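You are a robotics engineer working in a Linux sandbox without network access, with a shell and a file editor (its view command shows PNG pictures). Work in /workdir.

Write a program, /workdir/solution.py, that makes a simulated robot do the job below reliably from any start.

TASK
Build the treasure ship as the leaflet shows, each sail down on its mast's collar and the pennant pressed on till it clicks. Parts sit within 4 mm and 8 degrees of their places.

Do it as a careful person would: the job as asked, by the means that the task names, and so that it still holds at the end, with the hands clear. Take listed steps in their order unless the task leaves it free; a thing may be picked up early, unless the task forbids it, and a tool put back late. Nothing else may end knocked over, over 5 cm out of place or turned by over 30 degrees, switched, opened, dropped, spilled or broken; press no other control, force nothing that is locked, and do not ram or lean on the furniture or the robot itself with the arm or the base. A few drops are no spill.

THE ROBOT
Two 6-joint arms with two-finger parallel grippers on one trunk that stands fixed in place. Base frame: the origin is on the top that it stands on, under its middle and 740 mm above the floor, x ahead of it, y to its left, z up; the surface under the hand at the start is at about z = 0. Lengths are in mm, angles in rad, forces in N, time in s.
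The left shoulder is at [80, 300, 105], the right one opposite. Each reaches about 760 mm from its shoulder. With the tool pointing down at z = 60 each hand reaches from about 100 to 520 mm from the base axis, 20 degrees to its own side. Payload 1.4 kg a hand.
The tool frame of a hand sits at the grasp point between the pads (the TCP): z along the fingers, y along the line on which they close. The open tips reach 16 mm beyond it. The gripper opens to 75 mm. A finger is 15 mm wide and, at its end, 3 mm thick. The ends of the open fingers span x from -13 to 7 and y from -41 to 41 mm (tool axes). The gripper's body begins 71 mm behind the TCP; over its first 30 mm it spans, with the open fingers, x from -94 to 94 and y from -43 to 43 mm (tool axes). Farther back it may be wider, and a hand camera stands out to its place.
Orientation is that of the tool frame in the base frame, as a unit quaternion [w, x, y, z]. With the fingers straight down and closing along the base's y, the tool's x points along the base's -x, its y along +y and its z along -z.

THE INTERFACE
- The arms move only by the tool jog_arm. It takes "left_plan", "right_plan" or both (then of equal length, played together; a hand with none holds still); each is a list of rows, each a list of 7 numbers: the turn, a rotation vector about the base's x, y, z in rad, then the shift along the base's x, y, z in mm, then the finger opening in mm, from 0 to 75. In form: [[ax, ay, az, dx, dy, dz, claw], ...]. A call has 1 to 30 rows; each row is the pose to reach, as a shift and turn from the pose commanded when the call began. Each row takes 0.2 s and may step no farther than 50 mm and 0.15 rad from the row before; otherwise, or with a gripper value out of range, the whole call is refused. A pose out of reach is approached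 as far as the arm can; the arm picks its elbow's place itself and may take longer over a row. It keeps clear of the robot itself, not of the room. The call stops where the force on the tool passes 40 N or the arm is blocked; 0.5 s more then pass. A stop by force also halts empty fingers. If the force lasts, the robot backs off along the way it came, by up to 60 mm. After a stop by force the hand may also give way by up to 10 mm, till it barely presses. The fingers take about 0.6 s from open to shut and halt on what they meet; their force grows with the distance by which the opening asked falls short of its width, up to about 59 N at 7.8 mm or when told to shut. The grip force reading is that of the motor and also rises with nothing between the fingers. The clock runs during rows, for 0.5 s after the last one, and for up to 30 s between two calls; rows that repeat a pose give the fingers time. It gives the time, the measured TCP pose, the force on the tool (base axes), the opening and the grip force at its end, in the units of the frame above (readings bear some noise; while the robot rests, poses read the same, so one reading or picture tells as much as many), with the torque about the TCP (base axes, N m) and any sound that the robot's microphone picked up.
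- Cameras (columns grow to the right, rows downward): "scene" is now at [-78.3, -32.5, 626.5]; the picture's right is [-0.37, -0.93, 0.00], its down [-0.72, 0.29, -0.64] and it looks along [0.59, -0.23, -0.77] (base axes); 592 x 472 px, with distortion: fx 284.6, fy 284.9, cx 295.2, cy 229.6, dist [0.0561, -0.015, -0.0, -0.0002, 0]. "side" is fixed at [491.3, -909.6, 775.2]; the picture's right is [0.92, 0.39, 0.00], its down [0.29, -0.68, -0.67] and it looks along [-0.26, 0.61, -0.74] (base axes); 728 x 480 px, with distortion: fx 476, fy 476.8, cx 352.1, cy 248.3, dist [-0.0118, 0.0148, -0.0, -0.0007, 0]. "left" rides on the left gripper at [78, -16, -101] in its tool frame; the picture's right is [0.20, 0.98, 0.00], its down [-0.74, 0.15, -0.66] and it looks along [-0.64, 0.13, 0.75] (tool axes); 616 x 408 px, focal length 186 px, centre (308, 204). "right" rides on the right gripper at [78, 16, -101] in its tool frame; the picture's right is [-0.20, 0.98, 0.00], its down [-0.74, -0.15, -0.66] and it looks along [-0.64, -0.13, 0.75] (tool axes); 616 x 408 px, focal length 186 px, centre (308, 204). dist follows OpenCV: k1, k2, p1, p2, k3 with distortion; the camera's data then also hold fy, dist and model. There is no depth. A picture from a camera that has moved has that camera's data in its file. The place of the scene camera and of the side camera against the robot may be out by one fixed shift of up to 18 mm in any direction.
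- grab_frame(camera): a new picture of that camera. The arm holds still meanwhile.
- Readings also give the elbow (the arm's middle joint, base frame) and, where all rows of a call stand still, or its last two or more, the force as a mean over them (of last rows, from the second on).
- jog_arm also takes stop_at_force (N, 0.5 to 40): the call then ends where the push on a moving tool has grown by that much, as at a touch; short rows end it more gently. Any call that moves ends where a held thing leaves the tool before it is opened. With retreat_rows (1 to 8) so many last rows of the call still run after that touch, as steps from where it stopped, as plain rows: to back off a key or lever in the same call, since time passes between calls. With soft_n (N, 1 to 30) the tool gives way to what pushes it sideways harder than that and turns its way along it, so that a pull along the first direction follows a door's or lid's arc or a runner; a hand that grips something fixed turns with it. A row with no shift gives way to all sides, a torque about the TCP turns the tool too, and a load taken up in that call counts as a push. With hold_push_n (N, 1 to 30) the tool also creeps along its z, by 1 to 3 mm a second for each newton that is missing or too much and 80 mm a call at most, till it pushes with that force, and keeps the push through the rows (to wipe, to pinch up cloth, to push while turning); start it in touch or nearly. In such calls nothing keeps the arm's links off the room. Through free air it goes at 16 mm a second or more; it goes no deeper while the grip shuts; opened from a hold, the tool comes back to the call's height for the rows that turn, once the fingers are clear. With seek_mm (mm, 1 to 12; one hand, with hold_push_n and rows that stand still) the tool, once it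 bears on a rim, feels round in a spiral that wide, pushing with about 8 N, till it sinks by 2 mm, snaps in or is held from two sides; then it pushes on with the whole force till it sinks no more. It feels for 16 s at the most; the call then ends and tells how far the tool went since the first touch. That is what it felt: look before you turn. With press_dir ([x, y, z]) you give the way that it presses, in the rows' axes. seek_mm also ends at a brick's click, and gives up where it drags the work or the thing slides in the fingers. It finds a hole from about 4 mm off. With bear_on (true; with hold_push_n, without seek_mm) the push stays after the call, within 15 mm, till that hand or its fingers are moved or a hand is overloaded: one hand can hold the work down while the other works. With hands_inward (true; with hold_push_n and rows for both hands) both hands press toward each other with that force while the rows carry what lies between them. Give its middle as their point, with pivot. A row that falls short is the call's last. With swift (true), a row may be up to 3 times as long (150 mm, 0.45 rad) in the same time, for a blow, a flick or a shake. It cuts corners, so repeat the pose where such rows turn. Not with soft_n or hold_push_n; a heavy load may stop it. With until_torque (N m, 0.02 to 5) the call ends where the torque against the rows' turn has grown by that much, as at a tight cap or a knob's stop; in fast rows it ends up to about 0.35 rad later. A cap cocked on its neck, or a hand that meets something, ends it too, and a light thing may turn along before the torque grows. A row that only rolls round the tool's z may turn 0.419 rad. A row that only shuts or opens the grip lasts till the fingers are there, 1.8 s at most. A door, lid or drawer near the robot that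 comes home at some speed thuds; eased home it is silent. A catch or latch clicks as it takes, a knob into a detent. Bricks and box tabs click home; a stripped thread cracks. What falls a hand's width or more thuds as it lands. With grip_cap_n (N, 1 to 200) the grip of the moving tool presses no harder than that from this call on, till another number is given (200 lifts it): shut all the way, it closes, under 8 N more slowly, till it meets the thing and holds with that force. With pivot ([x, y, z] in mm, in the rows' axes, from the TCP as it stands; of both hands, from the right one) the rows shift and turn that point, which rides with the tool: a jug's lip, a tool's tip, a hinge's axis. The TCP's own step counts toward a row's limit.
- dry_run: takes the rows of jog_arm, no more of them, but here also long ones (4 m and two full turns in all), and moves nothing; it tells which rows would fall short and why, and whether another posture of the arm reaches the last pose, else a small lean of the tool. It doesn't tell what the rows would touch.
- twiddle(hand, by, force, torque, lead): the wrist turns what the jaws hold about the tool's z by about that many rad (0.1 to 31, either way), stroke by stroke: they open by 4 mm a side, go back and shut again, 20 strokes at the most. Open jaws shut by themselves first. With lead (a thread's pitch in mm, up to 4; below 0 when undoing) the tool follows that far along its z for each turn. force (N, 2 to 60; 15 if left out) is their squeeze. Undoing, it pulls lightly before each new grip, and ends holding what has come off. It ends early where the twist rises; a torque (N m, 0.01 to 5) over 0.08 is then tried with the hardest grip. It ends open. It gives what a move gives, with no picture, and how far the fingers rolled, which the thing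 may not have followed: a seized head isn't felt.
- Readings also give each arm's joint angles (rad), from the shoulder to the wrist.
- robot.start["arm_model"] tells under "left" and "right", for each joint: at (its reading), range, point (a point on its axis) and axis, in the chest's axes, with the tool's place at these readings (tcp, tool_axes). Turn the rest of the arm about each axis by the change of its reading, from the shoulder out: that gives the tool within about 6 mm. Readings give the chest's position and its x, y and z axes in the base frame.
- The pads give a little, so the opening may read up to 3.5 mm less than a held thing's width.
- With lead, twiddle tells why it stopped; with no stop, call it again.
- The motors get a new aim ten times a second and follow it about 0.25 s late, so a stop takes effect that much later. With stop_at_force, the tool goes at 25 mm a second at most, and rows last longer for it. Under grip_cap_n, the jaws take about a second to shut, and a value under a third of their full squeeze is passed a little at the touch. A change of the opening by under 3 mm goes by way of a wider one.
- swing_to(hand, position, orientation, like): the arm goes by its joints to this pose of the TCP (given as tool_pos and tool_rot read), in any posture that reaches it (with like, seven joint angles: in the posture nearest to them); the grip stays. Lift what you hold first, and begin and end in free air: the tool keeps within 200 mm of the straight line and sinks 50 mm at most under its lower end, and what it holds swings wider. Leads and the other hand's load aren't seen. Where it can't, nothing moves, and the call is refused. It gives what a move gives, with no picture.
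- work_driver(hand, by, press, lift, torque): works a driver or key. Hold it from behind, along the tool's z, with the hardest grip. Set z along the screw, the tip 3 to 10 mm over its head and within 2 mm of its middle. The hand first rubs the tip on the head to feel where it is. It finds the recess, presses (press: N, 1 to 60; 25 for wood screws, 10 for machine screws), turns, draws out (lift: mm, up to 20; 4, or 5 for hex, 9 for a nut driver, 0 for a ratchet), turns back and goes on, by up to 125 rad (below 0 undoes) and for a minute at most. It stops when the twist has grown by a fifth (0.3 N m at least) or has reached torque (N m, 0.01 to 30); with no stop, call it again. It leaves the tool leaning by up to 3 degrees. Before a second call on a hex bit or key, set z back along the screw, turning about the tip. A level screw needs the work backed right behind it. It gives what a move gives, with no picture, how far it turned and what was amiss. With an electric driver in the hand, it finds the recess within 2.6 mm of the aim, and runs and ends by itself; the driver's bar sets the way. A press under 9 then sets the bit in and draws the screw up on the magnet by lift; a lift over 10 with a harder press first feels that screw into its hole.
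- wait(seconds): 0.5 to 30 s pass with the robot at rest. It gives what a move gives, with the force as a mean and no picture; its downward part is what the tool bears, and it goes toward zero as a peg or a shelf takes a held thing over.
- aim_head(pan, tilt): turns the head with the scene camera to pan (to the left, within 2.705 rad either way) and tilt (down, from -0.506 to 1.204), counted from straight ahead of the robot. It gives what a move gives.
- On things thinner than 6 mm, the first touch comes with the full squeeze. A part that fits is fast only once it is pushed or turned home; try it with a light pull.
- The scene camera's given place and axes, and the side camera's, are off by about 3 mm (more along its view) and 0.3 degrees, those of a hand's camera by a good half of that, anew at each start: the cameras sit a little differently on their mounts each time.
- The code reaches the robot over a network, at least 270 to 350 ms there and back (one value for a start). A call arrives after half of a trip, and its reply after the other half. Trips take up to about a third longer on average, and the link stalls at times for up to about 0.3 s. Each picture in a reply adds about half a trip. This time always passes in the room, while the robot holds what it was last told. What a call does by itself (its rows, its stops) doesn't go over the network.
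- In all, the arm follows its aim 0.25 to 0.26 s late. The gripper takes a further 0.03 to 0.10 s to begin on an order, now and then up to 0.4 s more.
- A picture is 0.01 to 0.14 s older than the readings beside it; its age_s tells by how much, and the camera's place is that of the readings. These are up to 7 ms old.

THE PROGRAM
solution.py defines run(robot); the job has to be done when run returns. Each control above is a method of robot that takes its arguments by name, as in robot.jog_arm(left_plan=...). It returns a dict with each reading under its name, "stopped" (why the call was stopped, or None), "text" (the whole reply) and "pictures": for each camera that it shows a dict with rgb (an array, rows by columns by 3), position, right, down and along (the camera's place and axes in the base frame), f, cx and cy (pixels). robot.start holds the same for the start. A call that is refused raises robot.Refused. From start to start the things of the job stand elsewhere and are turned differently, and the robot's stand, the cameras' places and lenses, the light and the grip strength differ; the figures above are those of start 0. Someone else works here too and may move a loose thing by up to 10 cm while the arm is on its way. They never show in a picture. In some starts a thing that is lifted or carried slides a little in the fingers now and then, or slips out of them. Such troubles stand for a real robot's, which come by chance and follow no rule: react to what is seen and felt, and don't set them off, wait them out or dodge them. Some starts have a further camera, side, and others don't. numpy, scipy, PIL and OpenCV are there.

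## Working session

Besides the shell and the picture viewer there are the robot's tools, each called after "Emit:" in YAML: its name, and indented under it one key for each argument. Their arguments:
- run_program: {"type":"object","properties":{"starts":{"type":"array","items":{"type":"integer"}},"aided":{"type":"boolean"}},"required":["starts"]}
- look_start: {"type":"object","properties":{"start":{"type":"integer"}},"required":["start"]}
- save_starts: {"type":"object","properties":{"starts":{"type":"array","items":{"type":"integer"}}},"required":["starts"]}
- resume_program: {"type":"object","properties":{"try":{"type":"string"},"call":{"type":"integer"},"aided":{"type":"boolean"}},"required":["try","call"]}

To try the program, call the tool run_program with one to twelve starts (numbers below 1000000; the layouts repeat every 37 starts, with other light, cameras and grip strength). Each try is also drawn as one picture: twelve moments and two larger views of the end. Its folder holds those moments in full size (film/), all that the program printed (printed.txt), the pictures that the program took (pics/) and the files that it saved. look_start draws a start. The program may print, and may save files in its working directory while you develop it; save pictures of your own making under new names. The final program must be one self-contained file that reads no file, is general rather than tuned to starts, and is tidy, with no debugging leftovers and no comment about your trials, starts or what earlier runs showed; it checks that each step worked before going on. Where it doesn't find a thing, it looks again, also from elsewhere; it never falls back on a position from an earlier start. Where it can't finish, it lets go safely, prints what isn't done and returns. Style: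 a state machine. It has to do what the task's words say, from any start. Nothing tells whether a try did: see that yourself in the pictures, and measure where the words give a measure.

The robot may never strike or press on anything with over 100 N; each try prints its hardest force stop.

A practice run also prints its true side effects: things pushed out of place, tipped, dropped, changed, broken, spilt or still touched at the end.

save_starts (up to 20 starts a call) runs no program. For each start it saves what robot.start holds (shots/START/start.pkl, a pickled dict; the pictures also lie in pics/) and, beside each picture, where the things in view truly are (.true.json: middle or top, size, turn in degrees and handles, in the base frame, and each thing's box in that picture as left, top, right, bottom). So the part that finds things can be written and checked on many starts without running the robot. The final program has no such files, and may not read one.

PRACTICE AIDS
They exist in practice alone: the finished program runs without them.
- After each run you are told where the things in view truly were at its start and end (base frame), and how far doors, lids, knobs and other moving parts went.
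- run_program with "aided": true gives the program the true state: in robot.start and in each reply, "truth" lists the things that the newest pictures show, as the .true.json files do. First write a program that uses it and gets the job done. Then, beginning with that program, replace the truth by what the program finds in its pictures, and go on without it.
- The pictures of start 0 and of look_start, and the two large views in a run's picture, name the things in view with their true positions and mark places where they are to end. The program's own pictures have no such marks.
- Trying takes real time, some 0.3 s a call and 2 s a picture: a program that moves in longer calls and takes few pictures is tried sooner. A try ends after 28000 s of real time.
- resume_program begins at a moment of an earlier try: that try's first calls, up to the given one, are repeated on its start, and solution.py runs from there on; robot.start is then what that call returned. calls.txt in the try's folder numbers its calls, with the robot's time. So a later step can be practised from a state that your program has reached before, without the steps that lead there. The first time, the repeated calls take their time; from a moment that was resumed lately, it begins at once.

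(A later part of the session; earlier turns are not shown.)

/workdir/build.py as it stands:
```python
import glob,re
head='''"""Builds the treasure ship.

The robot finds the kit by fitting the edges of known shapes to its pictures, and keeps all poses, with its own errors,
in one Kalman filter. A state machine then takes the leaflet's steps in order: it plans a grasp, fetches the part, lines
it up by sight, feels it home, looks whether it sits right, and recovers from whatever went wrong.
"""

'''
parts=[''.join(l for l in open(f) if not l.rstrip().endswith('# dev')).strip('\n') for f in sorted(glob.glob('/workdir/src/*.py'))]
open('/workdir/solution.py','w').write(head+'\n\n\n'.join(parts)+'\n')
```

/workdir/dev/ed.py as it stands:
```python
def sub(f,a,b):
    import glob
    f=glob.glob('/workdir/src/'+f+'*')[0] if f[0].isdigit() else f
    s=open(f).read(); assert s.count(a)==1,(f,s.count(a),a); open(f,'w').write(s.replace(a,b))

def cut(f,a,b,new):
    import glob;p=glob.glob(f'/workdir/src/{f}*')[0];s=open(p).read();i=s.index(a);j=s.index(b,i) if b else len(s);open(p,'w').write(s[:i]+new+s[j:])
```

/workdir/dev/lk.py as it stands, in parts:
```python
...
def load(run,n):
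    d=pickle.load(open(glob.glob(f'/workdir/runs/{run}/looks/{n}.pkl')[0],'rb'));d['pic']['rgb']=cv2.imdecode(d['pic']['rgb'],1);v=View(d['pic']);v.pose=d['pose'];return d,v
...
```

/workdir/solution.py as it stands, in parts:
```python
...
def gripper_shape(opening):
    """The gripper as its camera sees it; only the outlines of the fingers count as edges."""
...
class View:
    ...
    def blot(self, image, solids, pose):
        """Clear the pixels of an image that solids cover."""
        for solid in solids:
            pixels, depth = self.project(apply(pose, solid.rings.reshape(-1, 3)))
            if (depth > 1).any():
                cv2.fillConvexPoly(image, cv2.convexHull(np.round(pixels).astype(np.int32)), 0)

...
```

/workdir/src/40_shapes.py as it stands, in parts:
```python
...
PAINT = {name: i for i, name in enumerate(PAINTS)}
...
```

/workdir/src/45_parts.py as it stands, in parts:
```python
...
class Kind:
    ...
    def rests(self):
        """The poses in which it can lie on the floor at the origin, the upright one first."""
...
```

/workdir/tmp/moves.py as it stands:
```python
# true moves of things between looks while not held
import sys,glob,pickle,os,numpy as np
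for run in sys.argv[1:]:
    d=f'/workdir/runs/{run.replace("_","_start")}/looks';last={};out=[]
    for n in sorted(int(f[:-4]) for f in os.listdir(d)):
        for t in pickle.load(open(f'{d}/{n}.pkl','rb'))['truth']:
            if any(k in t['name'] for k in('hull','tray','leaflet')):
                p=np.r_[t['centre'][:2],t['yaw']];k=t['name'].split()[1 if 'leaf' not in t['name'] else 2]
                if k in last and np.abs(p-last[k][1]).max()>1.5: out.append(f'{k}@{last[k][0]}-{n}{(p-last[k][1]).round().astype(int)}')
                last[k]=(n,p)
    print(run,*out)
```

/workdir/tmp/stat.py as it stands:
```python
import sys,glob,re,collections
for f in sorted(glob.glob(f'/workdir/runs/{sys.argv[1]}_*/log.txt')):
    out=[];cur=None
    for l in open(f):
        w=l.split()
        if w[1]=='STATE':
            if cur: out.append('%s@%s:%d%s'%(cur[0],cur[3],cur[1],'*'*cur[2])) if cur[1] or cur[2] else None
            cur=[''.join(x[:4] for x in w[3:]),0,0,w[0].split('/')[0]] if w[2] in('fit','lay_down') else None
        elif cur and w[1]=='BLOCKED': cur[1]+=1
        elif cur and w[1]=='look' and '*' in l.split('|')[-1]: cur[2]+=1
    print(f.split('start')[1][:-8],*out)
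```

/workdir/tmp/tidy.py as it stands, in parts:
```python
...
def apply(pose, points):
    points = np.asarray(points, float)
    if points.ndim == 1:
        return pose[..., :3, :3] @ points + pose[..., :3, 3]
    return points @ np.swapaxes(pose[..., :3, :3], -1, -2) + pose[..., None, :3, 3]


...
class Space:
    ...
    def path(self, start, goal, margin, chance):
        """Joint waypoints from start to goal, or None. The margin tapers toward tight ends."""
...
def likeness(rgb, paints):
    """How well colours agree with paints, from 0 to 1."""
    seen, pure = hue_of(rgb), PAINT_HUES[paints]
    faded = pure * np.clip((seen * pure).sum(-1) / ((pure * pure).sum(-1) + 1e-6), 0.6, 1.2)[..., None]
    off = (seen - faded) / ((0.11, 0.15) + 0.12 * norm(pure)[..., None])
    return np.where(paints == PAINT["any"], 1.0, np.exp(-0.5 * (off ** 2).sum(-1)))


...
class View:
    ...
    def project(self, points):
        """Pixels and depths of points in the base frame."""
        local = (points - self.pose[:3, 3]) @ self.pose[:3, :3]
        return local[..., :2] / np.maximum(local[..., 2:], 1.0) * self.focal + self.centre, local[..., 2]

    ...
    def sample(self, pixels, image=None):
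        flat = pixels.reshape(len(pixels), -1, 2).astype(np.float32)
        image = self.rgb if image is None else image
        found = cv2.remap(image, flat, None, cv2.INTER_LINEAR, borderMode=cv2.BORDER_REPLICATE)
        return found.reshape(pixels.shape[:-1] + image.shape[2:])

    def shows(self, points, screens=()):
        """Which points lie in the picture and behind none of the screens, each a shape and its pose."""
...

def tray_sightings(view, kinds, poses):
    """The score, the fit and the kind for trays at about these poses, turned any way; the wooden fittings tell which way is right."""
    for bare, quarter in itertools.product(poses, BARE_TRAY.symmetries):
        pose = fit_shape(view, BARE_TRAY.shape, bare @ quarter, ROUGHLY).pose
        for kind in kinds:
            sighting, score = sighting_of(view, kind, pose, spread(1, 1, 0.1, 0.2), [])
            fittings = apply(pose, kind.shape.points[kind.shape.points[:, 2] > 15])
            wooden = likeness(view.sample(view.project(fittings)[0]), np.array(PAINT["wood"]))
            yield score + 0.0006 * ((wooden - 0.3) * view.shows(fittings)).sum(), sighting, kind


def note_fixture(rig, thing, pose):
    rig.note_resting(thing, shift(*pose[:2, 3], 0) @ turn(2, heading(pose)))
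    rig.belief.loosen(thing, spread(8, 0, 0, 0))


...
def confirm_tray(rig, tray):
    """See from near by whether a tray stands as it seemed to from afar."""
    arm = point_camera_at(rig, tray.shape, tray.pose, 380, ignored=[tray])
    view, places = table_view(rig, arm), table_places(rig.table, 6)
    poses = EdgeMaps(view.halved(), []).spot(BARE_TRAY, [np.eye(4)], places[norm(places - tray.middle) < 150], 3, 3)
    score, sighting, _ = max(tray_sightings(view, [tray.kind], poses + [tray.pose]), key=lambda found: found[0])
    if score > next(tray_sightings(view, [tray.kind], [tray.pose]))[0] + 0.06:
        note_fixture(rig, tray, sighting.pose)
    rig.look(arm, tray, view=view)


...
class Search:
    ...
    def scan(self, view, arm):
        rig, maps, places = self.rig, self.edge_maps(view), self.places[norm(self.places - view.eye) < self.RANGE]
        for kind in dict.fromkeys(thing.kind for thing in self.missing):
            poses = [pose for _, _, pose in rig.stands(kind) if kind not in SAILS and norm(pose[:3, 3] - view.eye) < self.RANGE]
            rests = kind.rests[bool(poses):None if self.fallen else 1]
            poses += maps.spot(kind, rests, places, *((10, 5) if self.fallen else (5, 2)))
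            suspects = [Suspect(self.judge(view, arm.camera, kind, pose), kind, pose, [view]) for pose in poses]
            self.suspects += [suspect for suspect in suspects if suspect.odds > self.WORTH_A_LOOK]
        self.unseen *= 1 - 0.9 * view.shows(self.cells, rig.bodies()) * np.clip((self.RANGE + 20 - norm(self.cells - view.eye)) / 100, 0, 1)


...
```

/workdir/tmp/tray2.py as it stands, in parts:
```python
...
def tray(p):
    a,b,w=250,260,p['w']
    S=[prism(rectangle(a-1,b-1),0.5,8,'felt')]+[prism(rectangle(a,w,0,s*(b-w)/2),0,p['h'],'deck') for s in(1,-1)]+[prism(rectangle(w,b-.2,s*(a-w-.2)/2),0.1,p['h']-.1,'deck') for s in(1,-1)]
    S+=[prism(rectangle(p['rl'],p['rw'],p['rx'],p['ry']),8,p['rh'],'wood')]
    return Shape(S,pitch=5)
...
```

```bash
cd /workdir/dev && cat lk.py | head -40; sed -n 128,186p ../src/45_parts.py; FULL=1 python lk.py 028_181 12 22 60 73
```

```text
# usage: lk.py run n1 n2 ...  (env FULL=1 whole picture, SZ size)
from models import *
def load(run,n):
    d=pickle.load(open(glob.glob(f'/workdir/runs/{run}/looks/{n}.pkl')[0],'rb'));d['pic']['rgb']=cv2.imdecode(d['pic']['rgb'],1);v=View(d['pic']);v.pose=d['pose'];return d,v
if __name__=='__main__':
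    ims=[];run=None;os.system('rm -f /workdir/tmp/a.png')
    for n in sys.argv[1:]:
        if '_' in n: run=n.replace('_','_start');continue
        d,v=load(run,n);it=[(KINDS[k].shape,p) for k,p,q in d['things']]
        scr=it+[(KINDS[k].shape,p) for k,p in d['all'] if not any(np.allclose(p,b) for a,b in it)]+([(gripper_shape(round(d['width'])),d['tool'])] if d['tool'] is not None else [])
        small=[i for i in it if i[0].radius<120] or it
        if os.environ.get('FULL') or not it: kw=dict(k=float(os.environ.get('FULL',1)),pad=0,box=[(0,0),v.size])
        else: kw=dict(size=int(os.environ.get('SZ',330)),pad=int(os.environ.get('PAD',30)),box=np.clip(np.vstack([v.project(apply(p,s.corners))[0] for s,p in small]),0,v.size))
        ims.append(overlay(v,[] if os.environ.get('RAW') else it,text=n+' '+' '.join('%.2f'%t[2] for t in d['things']),screens=scr,flip=d['tool'] is not None,**kw))
    grid(ims,min(len(ims),int(os.environ.get('COLS',2 if os.environ.get('FULL') else 4))))


def tray_kind(name, fittings):
    rims = [prism(rectangle(250, 5, 0, y), 0, 13.6, "deck") for y in (-127.5, 127.5)]
    rims += [prism(rectangle(5, 259.8, x), 0.1, 13.5, "deck") for x in (-122.4, 122.4)]
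    fittings = [prism(outline, TRAY_FLOOR, top, "wood", 0.5) for outline, top in fittings]
    return Kind(name, Shape([prism(rectangle(249, 259), 0.5, TRAY_FLOOR, "felt")] + rims + fittings, pitch=3.0), 1 if fittings else 4)


def leaflet_kind():
    board = stack([(rectangle(421, 4, 0, -95), 6), (rectangle(421, 4, 0, 54), 265)], "white")
    return Kind("leaflet", Shape([board], pitch=5.0))


@functools.lru_cache(maxsize=None)
def gripper_shape(opening):
    """The gripper as its camera sees it; only the outlines of the fingers count as edges."""
    solids = [prism(rectangle(106, 110, -42), -90, -48, "any"), prism(rectangle(66, 66, -44), -200, -90, "any")]
    for sign in (1, -1):
        rings = [(np.array([(x, inner), (FINGER_EDGE, inner), (FINGER_EDGE, outer), (x, outer)]) * (1, sign) + (0, sign * opening / 2), z)
                 for z, x, inner, outer in FINGER]
        solids += [stack(rings[:2], "any"), stack(rings[1:], "any")]
    shape = Shape(solids, pitch=2.5)
    shape.lengths *= (shape.points[:, 2] > -38) & ((np.abs(shape.directions[:, 2]) > 0.1) | (shape.points[:, 2] > 14))
    shape.kinds[:] = OUTLINE
    return shape


HULL, BARREL, CHEST, CABIN, ROOF = hull_kind(), barrel_kind(), chest_kind(), cabin_kind(), roof_kind()
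RUDDER, PENNANT, LEAFLET = rudder_kind(), pennant_kind(), leaflet_kind()
SHORT_MAST, TALL_MAST = mast_kind("short mast", 8, 66, 146), mast_kind("tall mast", 10, 84, 200)
SMALL_SAIL = sail_kind("small sail", "canvas", 8, 12.9, 45.8, 74)
LARGE_SAIL = sail_kind("large sail", "red", 10, 17.9, 72.1, 100)
PEGS, RACK_HOLES = ((-10, 5), (-40, -75), (75, -75)), ((-70, 85), (0, 85), (70, 85))
RIGGING_TRAY = tray_kind("rigging tray", [(rectangle(180, 30, 0, 85), 25.8)] + [(circle(7, x, y, 10), 23) for x, y in PEGS])
CARGO_TRAY = tray_kind("cargo tray", [(rectangle(50, 22, -65, 70), 23.5)])
BARE_TRAY = tray_kind("tray", [])
MASTS, SAILS, TRAYS = (SHORT_MAST, TALL_MAST), (SMALL_SAIL, LARGE_SAIL), (RIGGING_TRAY, CARGO_TRAY)
LANDMARKS = (HULL, *TRAYS)

# A step of the leaflet: the part, the step whose part bears it (None: the hull), its seat on that, the height
# over the seat from which it goes straight down, and the heights at which it enters a hole or goes over a mast.
Step = namedtuple("Step", "name kind bearer seat clear entries")
STEPS = (Step("port barrel", BARREL, None, (BARREL_X, 20, DECK - 10), 10, (10,)),
         Step("starboard barrel", BARREL, None, (BARREL_X, -20, DECK - 10), 10, (10,)),
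         Step("chest", CHEST, None, (CHEST_X, 0, DECK - 10), 10, (10,)),
         Step("cabin", CABIN, None, (CABIN_X, 0, DECK), 8, (7.5,)),
         Step("roof", ROOF, "cabin", (0, 0, 20.5), 8, (7,)),
         Step("rudder", RUDDER, None, (SLOT_X, 0, DECK - 34), 34, (18,)),
         Step("aft mast", SHORT_MAST, None, (MIZZEN_X, 0, DECK - 24), 24, (24,)),
         Step("tall mast", TALL_MAST, None, (MAIN_X, 0, DECK - 24), 24, (24,)),
         Step("fore mast", SHORT_MAST, None, (FORE_X, 0, DECK - 24), 24, (24,)),
         Step("aft sail", SMALL_SAIL, "aft mast", (0, 0, 66), 80, (80, 34)),
         Step("fore sail", SMALL_SAIL, "fore mast", (0, 0, 66), 80, (80, 34)),
         Step("large sail", LARGE_SAIL, "tall mast", (0, 0, 84), 116, (116, 54)),
         Step("pennant", PENNANT, "tall mast", (0, 0, 189.5), 10.5, (10.5,)))
STANDS = [Step(kind.name, kind, tray.name, (x, y, TRAY_FLOOR), depth, (depth,))
          for kinds, tray, places, depth in ((SAILS, RIGGING_TRAY, PEGS, 15), (MASTS, RIGGING_TRAY, RACK_HOLES, 18),
                                             ([RUDDER], CARGO_TRAY, [(-44.7, 70)], 15.5)) for kind in kinds for x, y in places]
```

View /workdir/tmp/a.png

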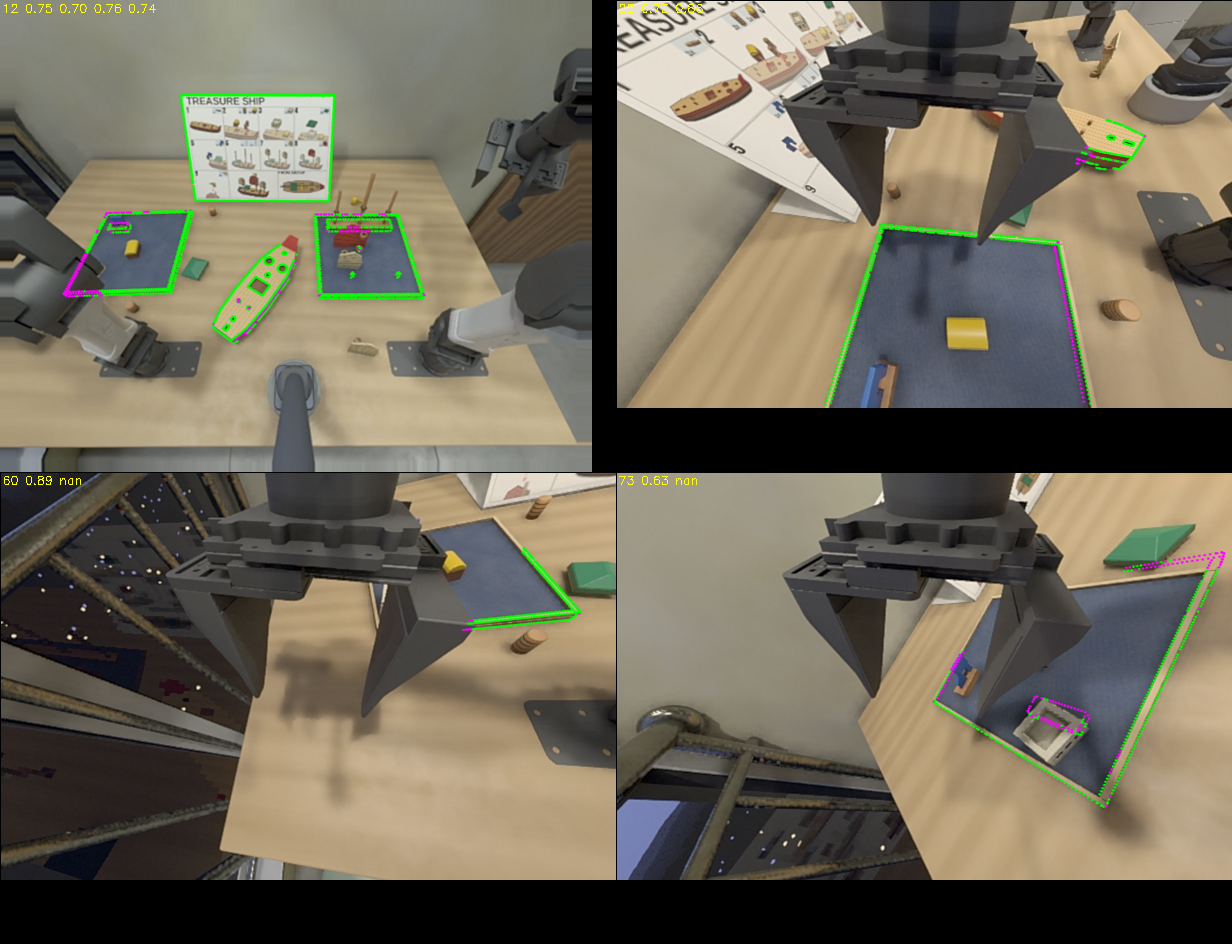

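```bash
cd /workdir && grep -H " confirm " runs/02[1-8]_*/log.txt | python -c "
import sys,re
n=0
for l in sys.stdin:
    n+=1
    v=[float(x) for x in re.findall(r'-?[0-9]+\.[0-9]*',l.split('confirm')[1])]
    if abs(v[-1])>20 or abs(v[2])+abs(v[3])>30: print(l.strip()[5:150])
print(n)"; cat dev/models.py | head -20; ls tmp/*.py | tr '\n' ' '
```

```text
024_start76/log.txt:30/83 confirm rigging tray 0.91 0.51 [ 54.9  21.2   2.4   0.    0.2 178.9]
028_start181/log.txt:22/74 confirm cargo tray 0.89 0.82 [-1.9  9.3 10.4  0.1 -0.2 90. ]
70
from data import *
def overlay(view,items,k=2,pad=12,size=None,gam=.7,text='',flip=True,screens=None,box=None):
    """items: (shape,pose)"""
    E=[Edges(view,s,p,[i for i in (screens or items) if i[1] is not p]) for s,p in items];E=[e for e in E if e.count>=1]
    if not E and box is None: return np.zeros((50,50,3),np.uint8)
    P=np.vstack([e.pixels for e in E]) if box is None else np.array(box);lo=P.min(0)-pad;hi=P.max(0)+pad
    if size: k=size/(hi-lo).max();c=(lo+hi)/2;lo=c-size/k/2;hi=c+size/k/2
    o,sg=(hi,-1) if flip else (lo,1)
    im=cv2.warpAffine(view.rgb[...,::-1],np.array([[sg/k,0,o[0]],[0,sg/k,o[1]]]),tuple(np.round((hi-lo)*k).astype(int)),flags=cv2.INTER_CUBIC|cv2.WARP_INVERSE_MAP)
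    im=(255*(im.clip(0,255)/255)**gam).astype(np.uint8)
    for e in E:
        e.search(3);sup=e.match(np.zeros(e.count),.8)[0]
        for p,u in zip(e.pixels,sup): cv2.circle(im,tuple(np.round(sg*(p-o)*k*16).astype(int)),10,(0,255,0) if u>.4 else (255,0,255),-1,cv2.LINE_AA,4)
    cv2.putText(im,text,(2,12),0,.4,(0,255,255))
    return im
def shape_jac(e,sh,dP,pose):
    sl=e.jacobian[:,:3]@pose[:3,:3];i=e.index
    loc=apply(inverse(pose),e.points);db=(loc-sh.points[i])/np.maximum(sh.bevels[i],1e-6)[:,None]
    return np.array([(sl*((s2.points[i]-sh.points[i])+db*(s2.bevels[i]-sh.bevels[i])[:,None])).sum(1)/h for s2,h in dP]).T.reshape(e.count,-1)
def variants(make,p,keys):
tmp/bal.py tmp/bench.py tmp/bench2.py tmp/big.py tmp/bund.py tmp/cal.py tmp/cal1.py tmp/cal2.py tmp/cal3.py tmp/cal4.py tmp/cams.py tmp/cast.py tmp/cast2.py tmp/col.py tmp/d3.py tmp/d4.py tmp/d5.py tmp/dbg.py tmp/dbg2.py tmp/dry.py tmp/dry2.py tmp/e.py tmp/ekf.py tmp/f.py tmp/feas.py tmp/feas2.py tmp/feas3.py tmp/fing.py tmp/fitlog.py tmp/fix.py tmp/fl.py tmp/g.py tmp/guard.py tmp/guard2.py tmp/holds.py tmp/holds2.py tmp/lay.py tmp/leaf.py tmp/mast.py tmp/mock.py tmp/moves.py tmp/ov.py tmp/ov2.py tmp/p1.py tmp/p2.py tmp/p3.py tmp/p4.py tmp/q.py tmp/rack.py tmp/reach.py tmp/sharp.py tmp/st.py tmp/stat.py tmp/sus.py tmp/t.py tmp/tidy.py tmp/tr.py tmp/tr2.py tmp/tr3.py tmp/tray.py tmp/tray2.py tmp/z.py 
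```

```bash
cd /workdir && cat > tmp/e.py <<'EOF'
import sys; sys.path.insert(0,'/workdir/dev')
from ed import *
sub('75','''def tray_sightings(view, kinds, poses):''','''def wood_shown(view, kind, pose):
    """How much the colours speak for a tray's wooden fittings being where this pose puts them."""
    fittings = apply(pose, kind.shape.points[kind.shape.points[:, 2] > 15])
    wooden = likeness(view.sample(view.project(fittings)[0]), np.array(PAINT["wood"]))
    return 0.0006 * ((wooden - 0.3) * view.shows(fittings)).sum()


def tray_sightings(view, kinds, poses):''')
cut('75','''            fittings = apply(pose, kind.shape.points[kind''','''

def note_fixture''','''            yield score + wood_shown(view, kind, pose), sighting, kind
''')
sub('75','''    if score > next(tray_sightings(view, [tray.kind], [tray.pose]))[0] + 0.06:
''','''    fittings_agree = wood_shown(view, tray.kind, sighting.pose) > max(wood_shown(view, tray.kind, tray.pose), 0)
    if score > next(tray_sightings(view, [tray.kind], [tray.pose]))[0] + (0.06 if fittings_agree else 0.2):
''')
sub('75','''rests = kind.rests[bool(poses):None if self.fallen else 1]''','''rests = kind.rests if self.fallen else kind.rests[bool(poses):1]''')
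EOF
python tmp/e.py; sed -n 8,38p src/45_parts.py; ./lg 028_154 180 300 "move|SETBACK|TEXT|found|chain|grasp" | cut -c1-170 | uniq -f1 | head -40; echo;  ./lg 028_180 40 200 "move|SETBACK|TEXT|found b|chain|grasp" | cut -c1-170 | head -30
```

```text
class Kind:
    """A sort of thing: its shape, in how many turns about z it looks alike, where it can be pinched,
    and where it can be pushed to swing it round a mast."""

    ROUND = 24

    def __init__(self, name, shape, folds=1, pinches=(), vanes=()):
        self.name, self.shape, self.folds, self.pinches, self.vanes = name, shape, folds, pinches, vanes
        self.symmetries = turn(2, np.arange(folds) * 2 * math.pi / folds)
        cells = np.unique(np.round(np.vstack([shape.corners, shape.skin]) / 14), axis=0, return_index=True)[1]
        self.balls = np.insert(np.vstack([shape.corners, shape.skin])[cells], 3, 6.0, axis=1)

    def rests(self):
        """The poses in which it can lie on the floor at the origin, the upright one first."""
        bodies = [ConvexHull(solid.rings.reshape(-1, 3)) for solid in self.shape.solids]
        centre = np.average([body.points.mean(0) for body in bodies], axis=0, weights=[body.area for body in bodies])
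        planes = ConvexHull(self.shape.corners - centre).equations
        downs = [-Z]
        for *down, offset in planes:
            beside = (planes[:, :3] @ down < 0.9999) & (planes[:, :3] @ down > 0)
            slant = np.sqrt(1 - (planes[beside, :3] @ down) ** 2)
            footing = ((planes[beside, :3] @ down * offset - planes[beside, 3]) / slant).min(initial=9)
            alike = (self.symmetries[:, :3, :3] @ down) @ np.transpose(downs)
            if footing > max(0.5, -0.05 * offset) and (np.abs(alike) if self is BARREL else alike).max() < 0.93:
                downs.append(np.array(down))
        poses = [turn(1, math.acos(-np.clip(d[2], -1, 1))) @ turn(2, -math.atan2(d[1], d[0] + 1e-9)) for d in downs]
        return [shift(*-apply(pose, self.shape.middle)[:2], -apply(pose, self.shape.corners)[:, 2].min()) @ pose for pose in poses]

189/516 grasp [-0.4 0.1 -0.8] 55.4 56
204/545 chain 7.38 1
204/545 ===== move rudder left w 6.0 at [-2. 0. 55.3] [-0.3 0. -1. ] pitch [16, 15] from [405. 579. 8.] LAST [285. 87. 6.] 82
217/572 grasp [-1.9 -1.8 -1.5] 5.1 6.0
237/615 chain 6.89 1
237/615 ===== move short mast left w 8 at [ 4.3 0. 104.3] [-0.5 0. -0.9] pitch [30, 30] from [420. -19. 8.] LAST [288. 109. 16.] 142
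246/636 grasp [-0.2 0.7 -0.7] 6.8 8
263/666 TEXT every row is in reach
263/666 chain 9.17 1
263/666 ===== move tall mast left w 10 at [ 8.1 0. 139.3] [-0.7 0. -0.7] pitch [45, 45] from [420. -88. 8.] LAST [305. 233. 16.] 172
272/687 grasp [-0.4 -0.4 -0.6] 9.2 10
292/724 chain 6.85 1
292/724 ===== move short mast left w 8 at [-4.4 0. 85.9] [ 0.7 0. -0.7] pitch [45, 45] from [ 420. -158. 8.] LAST [316. 307. 16.] -53

43/195 found barrel 0.39 2 e1.7,-0.7,-0.0 y0 t1/0 z8
47/211 found barrel 0.47 2 e1.6,0.3,0.0 y0 t0/0 z8
54/230 TEXT left hand would fall short: row 19, 20, 21, 22, 23, 24, 25, 26, 27, 28, 29, 30 (row 19: joint 6 at its end (1 is at the shoulder); short by 8.0 mm and 3.142 r
55/230 TEXT left hand would fall short: row 17 (row 17: joint 6 at its end (1 is at the shoulder); short by 13.0 mm and 3.438 rad; another posture of the arm reaches the 
55/230 chain 7.08 1
55/230 ===== move barrel left w 20 at [-1.5 0. 32. ] [ 0. 0. -1.] pitch [0, 0] from [217. 206. 8.] LAST [180. -62. 30.] -168
65/271 grasp [-0.4 -0.4 1. ] 18.8 20
87/313 TEXT every row is in reach
87/313 chain 7.29 1
87/313 ===== move barrel left w 20 at [-1.5 0. 32. ] [ 0. 0. -1.] pitch [1, 0] from [218. 294. 8.] LAST [162. -26. 30.] 27
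92/330 SETBACK the barrel isn't seen where it should be
94/330 TEXT every row is in reach
95/330 TEXT every row is in reach
95/330 chain 7.68 1
95/330 ===== move barrel left w 20 at [-1.1 0. 32. ] [ 0.3 0. -1. ] pitch [24, 15] from [221. 278. 15.] LAST [162. -26. 30.] 12
97/337 SETBACK the barrel isn't seen where it should be
106/359 found barrel 0.55 2 e0.8,-0.3,0.0 y0 t0/0 z8
107/359 TEXT every row is in reach
107/359 chain 7.38 1
107/359 ===== move barrel left w 20 at [ 1.5 0. 32. ] [ 0. 0. -1.] pitch [0, 0] from [190. 242. 8.] LAST [162. -26. 30.] -153
116/384 grasp [-0.1 0.4 0.1] 18.6 20
132/411 TEXT left hand would fall short: row 26 (row 26: the arm would meet the robot's body; short by 4.0 mm and 0.0 rad; another posture of the arm reaches the last pos
133/411 TEXT every row is in reach
135/424 TEXT every row is in reach
135/424 chain 18.69 2
135/424 ===== move chest left w 40 at [ 8.1 0. 25. ] [-0.7 0. -0.7] pitch [46, 45] from [603. 249. -1.] to [ 40. 117. 0.] 30
144/443 grasp [ 1.1 -0.8 0.4] 39.6 40
154/464 TEXT left hand out of reach, approached as far as the arm can: row 4 (row 4: the arm would meet the robot's body; short by 4.0 mm and 0.017 rad)
155/465 TEXT left hand out of reach, approached as far as the arm can: row 1 (row 1: the arm would meet the robot's body; short by 5.0 mm and 0.017 rad)
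156/466 TEXT left hand out of reach, approached as far as the arm can: row 1 (row 1: the arm would meet the robot's body; short by 6.0 mm and 0.017 rad)
```

```bash
cd /workdir && ./lg 028_154 145 190 "move|SETBACK|TEXT|found|chain|grasp|roof" | cut -c1-150 | grep -v "would fall" | head -40; echo;  ./lg 028_180 150 215 "move|SETBACK|TEXT|found b|chain|grasp|lower" | cut -c1-150 | head -30; python tmp/moves.py 028_180 028_153 | cut -c1-200 | head; python tmp/stat.py 028
```

```text
155/425 TEXT every row is in reach
155/425 chain 9.98 1
155/425 ===== move roof left w 56 at [-1.1 0. 21. ] [ 0.3 0. -1. ] pitch [15, 15] from [ 75. 441. 0.] LAST [293. 145. 61.] -98
155/425 STATE fetch roof
157/434 look l | cargo 0.86 | roof 0.50** e3.0,-6.9,0.8 y-89 t31/0 z0
157/434 SETBACK the roof has moved
157/434 STATE recover roof
157/434 STATE choose roof
158/434 TEXT every row is in reach
158/434 chain 28.09 2
158/434 ===== move roof left w 48 at [ 0. -5.8 23.9] [ 0. 0.7 -0.7] pitch [14, 45] from [ 84. 441. 3.] to [280. 533. 8.] -90
158/434 STATE fetch roof
160/444 look l | cargo 0.84 | roof 0.59* e2.9,-6.7,-1.1 y-90 t43/0 z0
162/448 look l | roof 0.45** e2.9,-6.7,-1.1 y-90 t43/0 z0
163/451 TEXT left hand out of reach, approached as far as the arm can: row 4 (row 4: the arm would meet the robot's body; short by 5.0 mm and 0.035 ra
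164/452 TEXT left hand out of reach, approached as far as the arm can: row 2 (row 2: the arm would meet the robot's body; short by 4.0 mm and 0.017 ra
165/453 TEXT left hand out of reach, approached as far as the arm can: row 2 (row 2: the arm would meet the robot's body; short by 4.0 mm and 0.0 rad)
166/454 TEXT left hand out of reach, approached as far as the arm can: row 1 (row 1: the arm would meet the robot's body; short by 4.0 mm and 0.017 ra
167/456 SETBACK the left arm fell short
167/456 STATE recover roof
167/456 STATE choose roof
167/456 SETBACK no way to bring the roof to its place
167/456 STATE recover roof
171/484 found roof 0.61 2 e2.1,0.1,0.0 y0 t0/0 z0
171/484 STATE choose roof
176/484 TEXT every row is in reach
176/484 chain 10.9 1
176/484 ===== move roof left w 56 at [ 1.1 0. 21. ] [-0.3 0. -1. ] pitch [15, 15] from [ 79. 442. 0.] LAST [293. 146. 61.] 82
176/484 STATE fetch roof
178/494 look l | cargo 0.93 | roof 0.80 e0.9,-1.0,0.0 y0 t0/0 z0
180/498 look l | cargo 0.86 | roof 0.80 e0.8,-0.9,-0.0 y0 t0/0 z0
182/502 look l | cargo 0.87 | roof 0.78 e1.0,-0.9,-0.0 y0 t0/0 z0
184/506 look l | roof 0.74 e1.0,-0.8,-0.0 y1 t0/0 z0
186/510 look l | roof 0.72 e1.1,-0.8,-0.1 y1 t0/0 z0
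188/513 look l | roof 0.72 e1.0,-0.7,-0.1 y1 t0/0 z0
189/516 grasp [-0.4 0.1 -0.8] 55.4 56
190/516 look l | roof 0.78 e2.0,-0.7,-0.1 y-0 t0/0 z0

153/462 lower 2 [ 0.8 -0.4 2.5 -0.2 -0.3 -0.2]
154/464 TEXT left hand out of reach, approached as far as the arm can: row 4 (row 4: the arm would meet the robot's body; short by 4.0 mm and 0.017 ra
155/465 TEXT left hand out of reach, approached as far as the arm can: row 1 (row 1: the arm would meet the robot's body; short by 5.0 mm and 0.017 ra
156/466 TEXT left hand out of reach, approached as far as the arm can: row 1 (row 1: the arm would meet the robot's body; short by 6.0 mm and 0.017 ra
156/466 SETBACK the left arm fell short
163/486 lower 2 [ 2. 6.3 1.5 0.3 0.1 -0.3]
164/489 lower -5 [ 6. 12.7 1.7 1.8 -0.7 -0.2]
169/495 TEXT every row is in reach
171/508 TEXT right hand would fall short: row 22 (row 22: joint 4 at its end (1 is at the shoulder); short by 33.0 mm and 4.294 rad; another posture o
171/508 chain 18.8 2
171/508 ===== move chest left w 28 at [ 0. 3.7 21.4] [ 0. -0.5 -0.9] pitch [30, 30] from [229. 597. 0.] to [100. 77. 0.] -60
184/534 grasp [ 0.3 -0.4 -2.9] 27.5 28
192/552 lower 2 [-1.8 3. -1. -0.7 1. -0.2]
193/555 lower -5 [-3.3 1.1 -1.5 -1.4 2. 0.3]
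194/557 lower -10 [-4.7 -0.8 -1.5 -2. 2.8 0.3]
200/570 TEXT right hand would fall short: row 22 (row 22: joint 4 at its end (1 is at the shoulder); short by 34.0 mm and 4.346 rad; another posture o
200/570 chain 7.63 1
200/570 ===== move chest right w 40 at [-1.5 0. 29. ] [ 0. 0. -1.] pitch [0, 0] from [95. 76. -0.] LAST [232. -14. 30.] 27
210/594 grasp [-0.5 0.2 -0.7] 39.5 40
028_180 cargo@191-198[ 0  3 -1]
028_153
149
150 aftmast@280:1 foremast@341:1
151 portbarr@84:0* roof@197:1 foresail@434:1
152 foremast@310:1 foresail@405:1 largsail@456:1 penn@583:0*
153 aftsail@321:0* largsail@452:1
154 rudd@220:1
174
175 roof@189:0*
179
180 ches@147:0* cabi@240:0* largsail@540:0*
181
183
```

```bash
cd /workdir/dev && cat > ../tmp/t.py <<'EOF'
import sys; sys.path.insert(0,'/workdir/dev')
from lk import *
for run,n,n0,name in (('028_start181',22,19,'cargo tray'),('024_start76',30,None,'rigging tray')):
    d,v=load(run,n)
    ns=sorted(int(os.path.basename(f)[:-4]) for f in glob.glob(f'/workdir/runs/{run}/looks/*.pkl'))
    d0,_=load(run,max(k for k in ns if k<n))
    old=dict(d0['all'])[name];new=dict(d['all'])[name];k=KINDS[name]
    v.blot(v.clear,gripper_shape(round(d['width'])).solids,d['tool'])
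    print(run,wood_shown(v,k,old),wood_shown(v,k,new),[round(s[0],2) for s in tray_sightings(v,[k],[old,new])])
EOF
python ../tmp/t.py; cd ..; python build.py; python -c "
import runpy; d=runpy.run_path('solution.py'); print('ok',d['run'])"; grep -n "#" solution.py | grep -v "^[0-9]*:# -----" | cut -c1-170 | wc -l
```

```text
028_start181 0.002319378025963963 0.0 [np.float64(0.82), np.float64(0.88), np.float64(0.72), np.float64(0.69), np.float64(0.88), np.float64(0.71), np.float64(0.69), np.float64(0.82)]
024_start76 0.03262243233994595 0.07624999795847173 [np.float64(0.54), np.float64(0.39), np.float64(0.34), np.float64(0.34), np.float64(0.9), np.float64(0.39), np.float64(0.54), np.float64(0.51)]
ok <function run at 0x7f730215d120>
37
```

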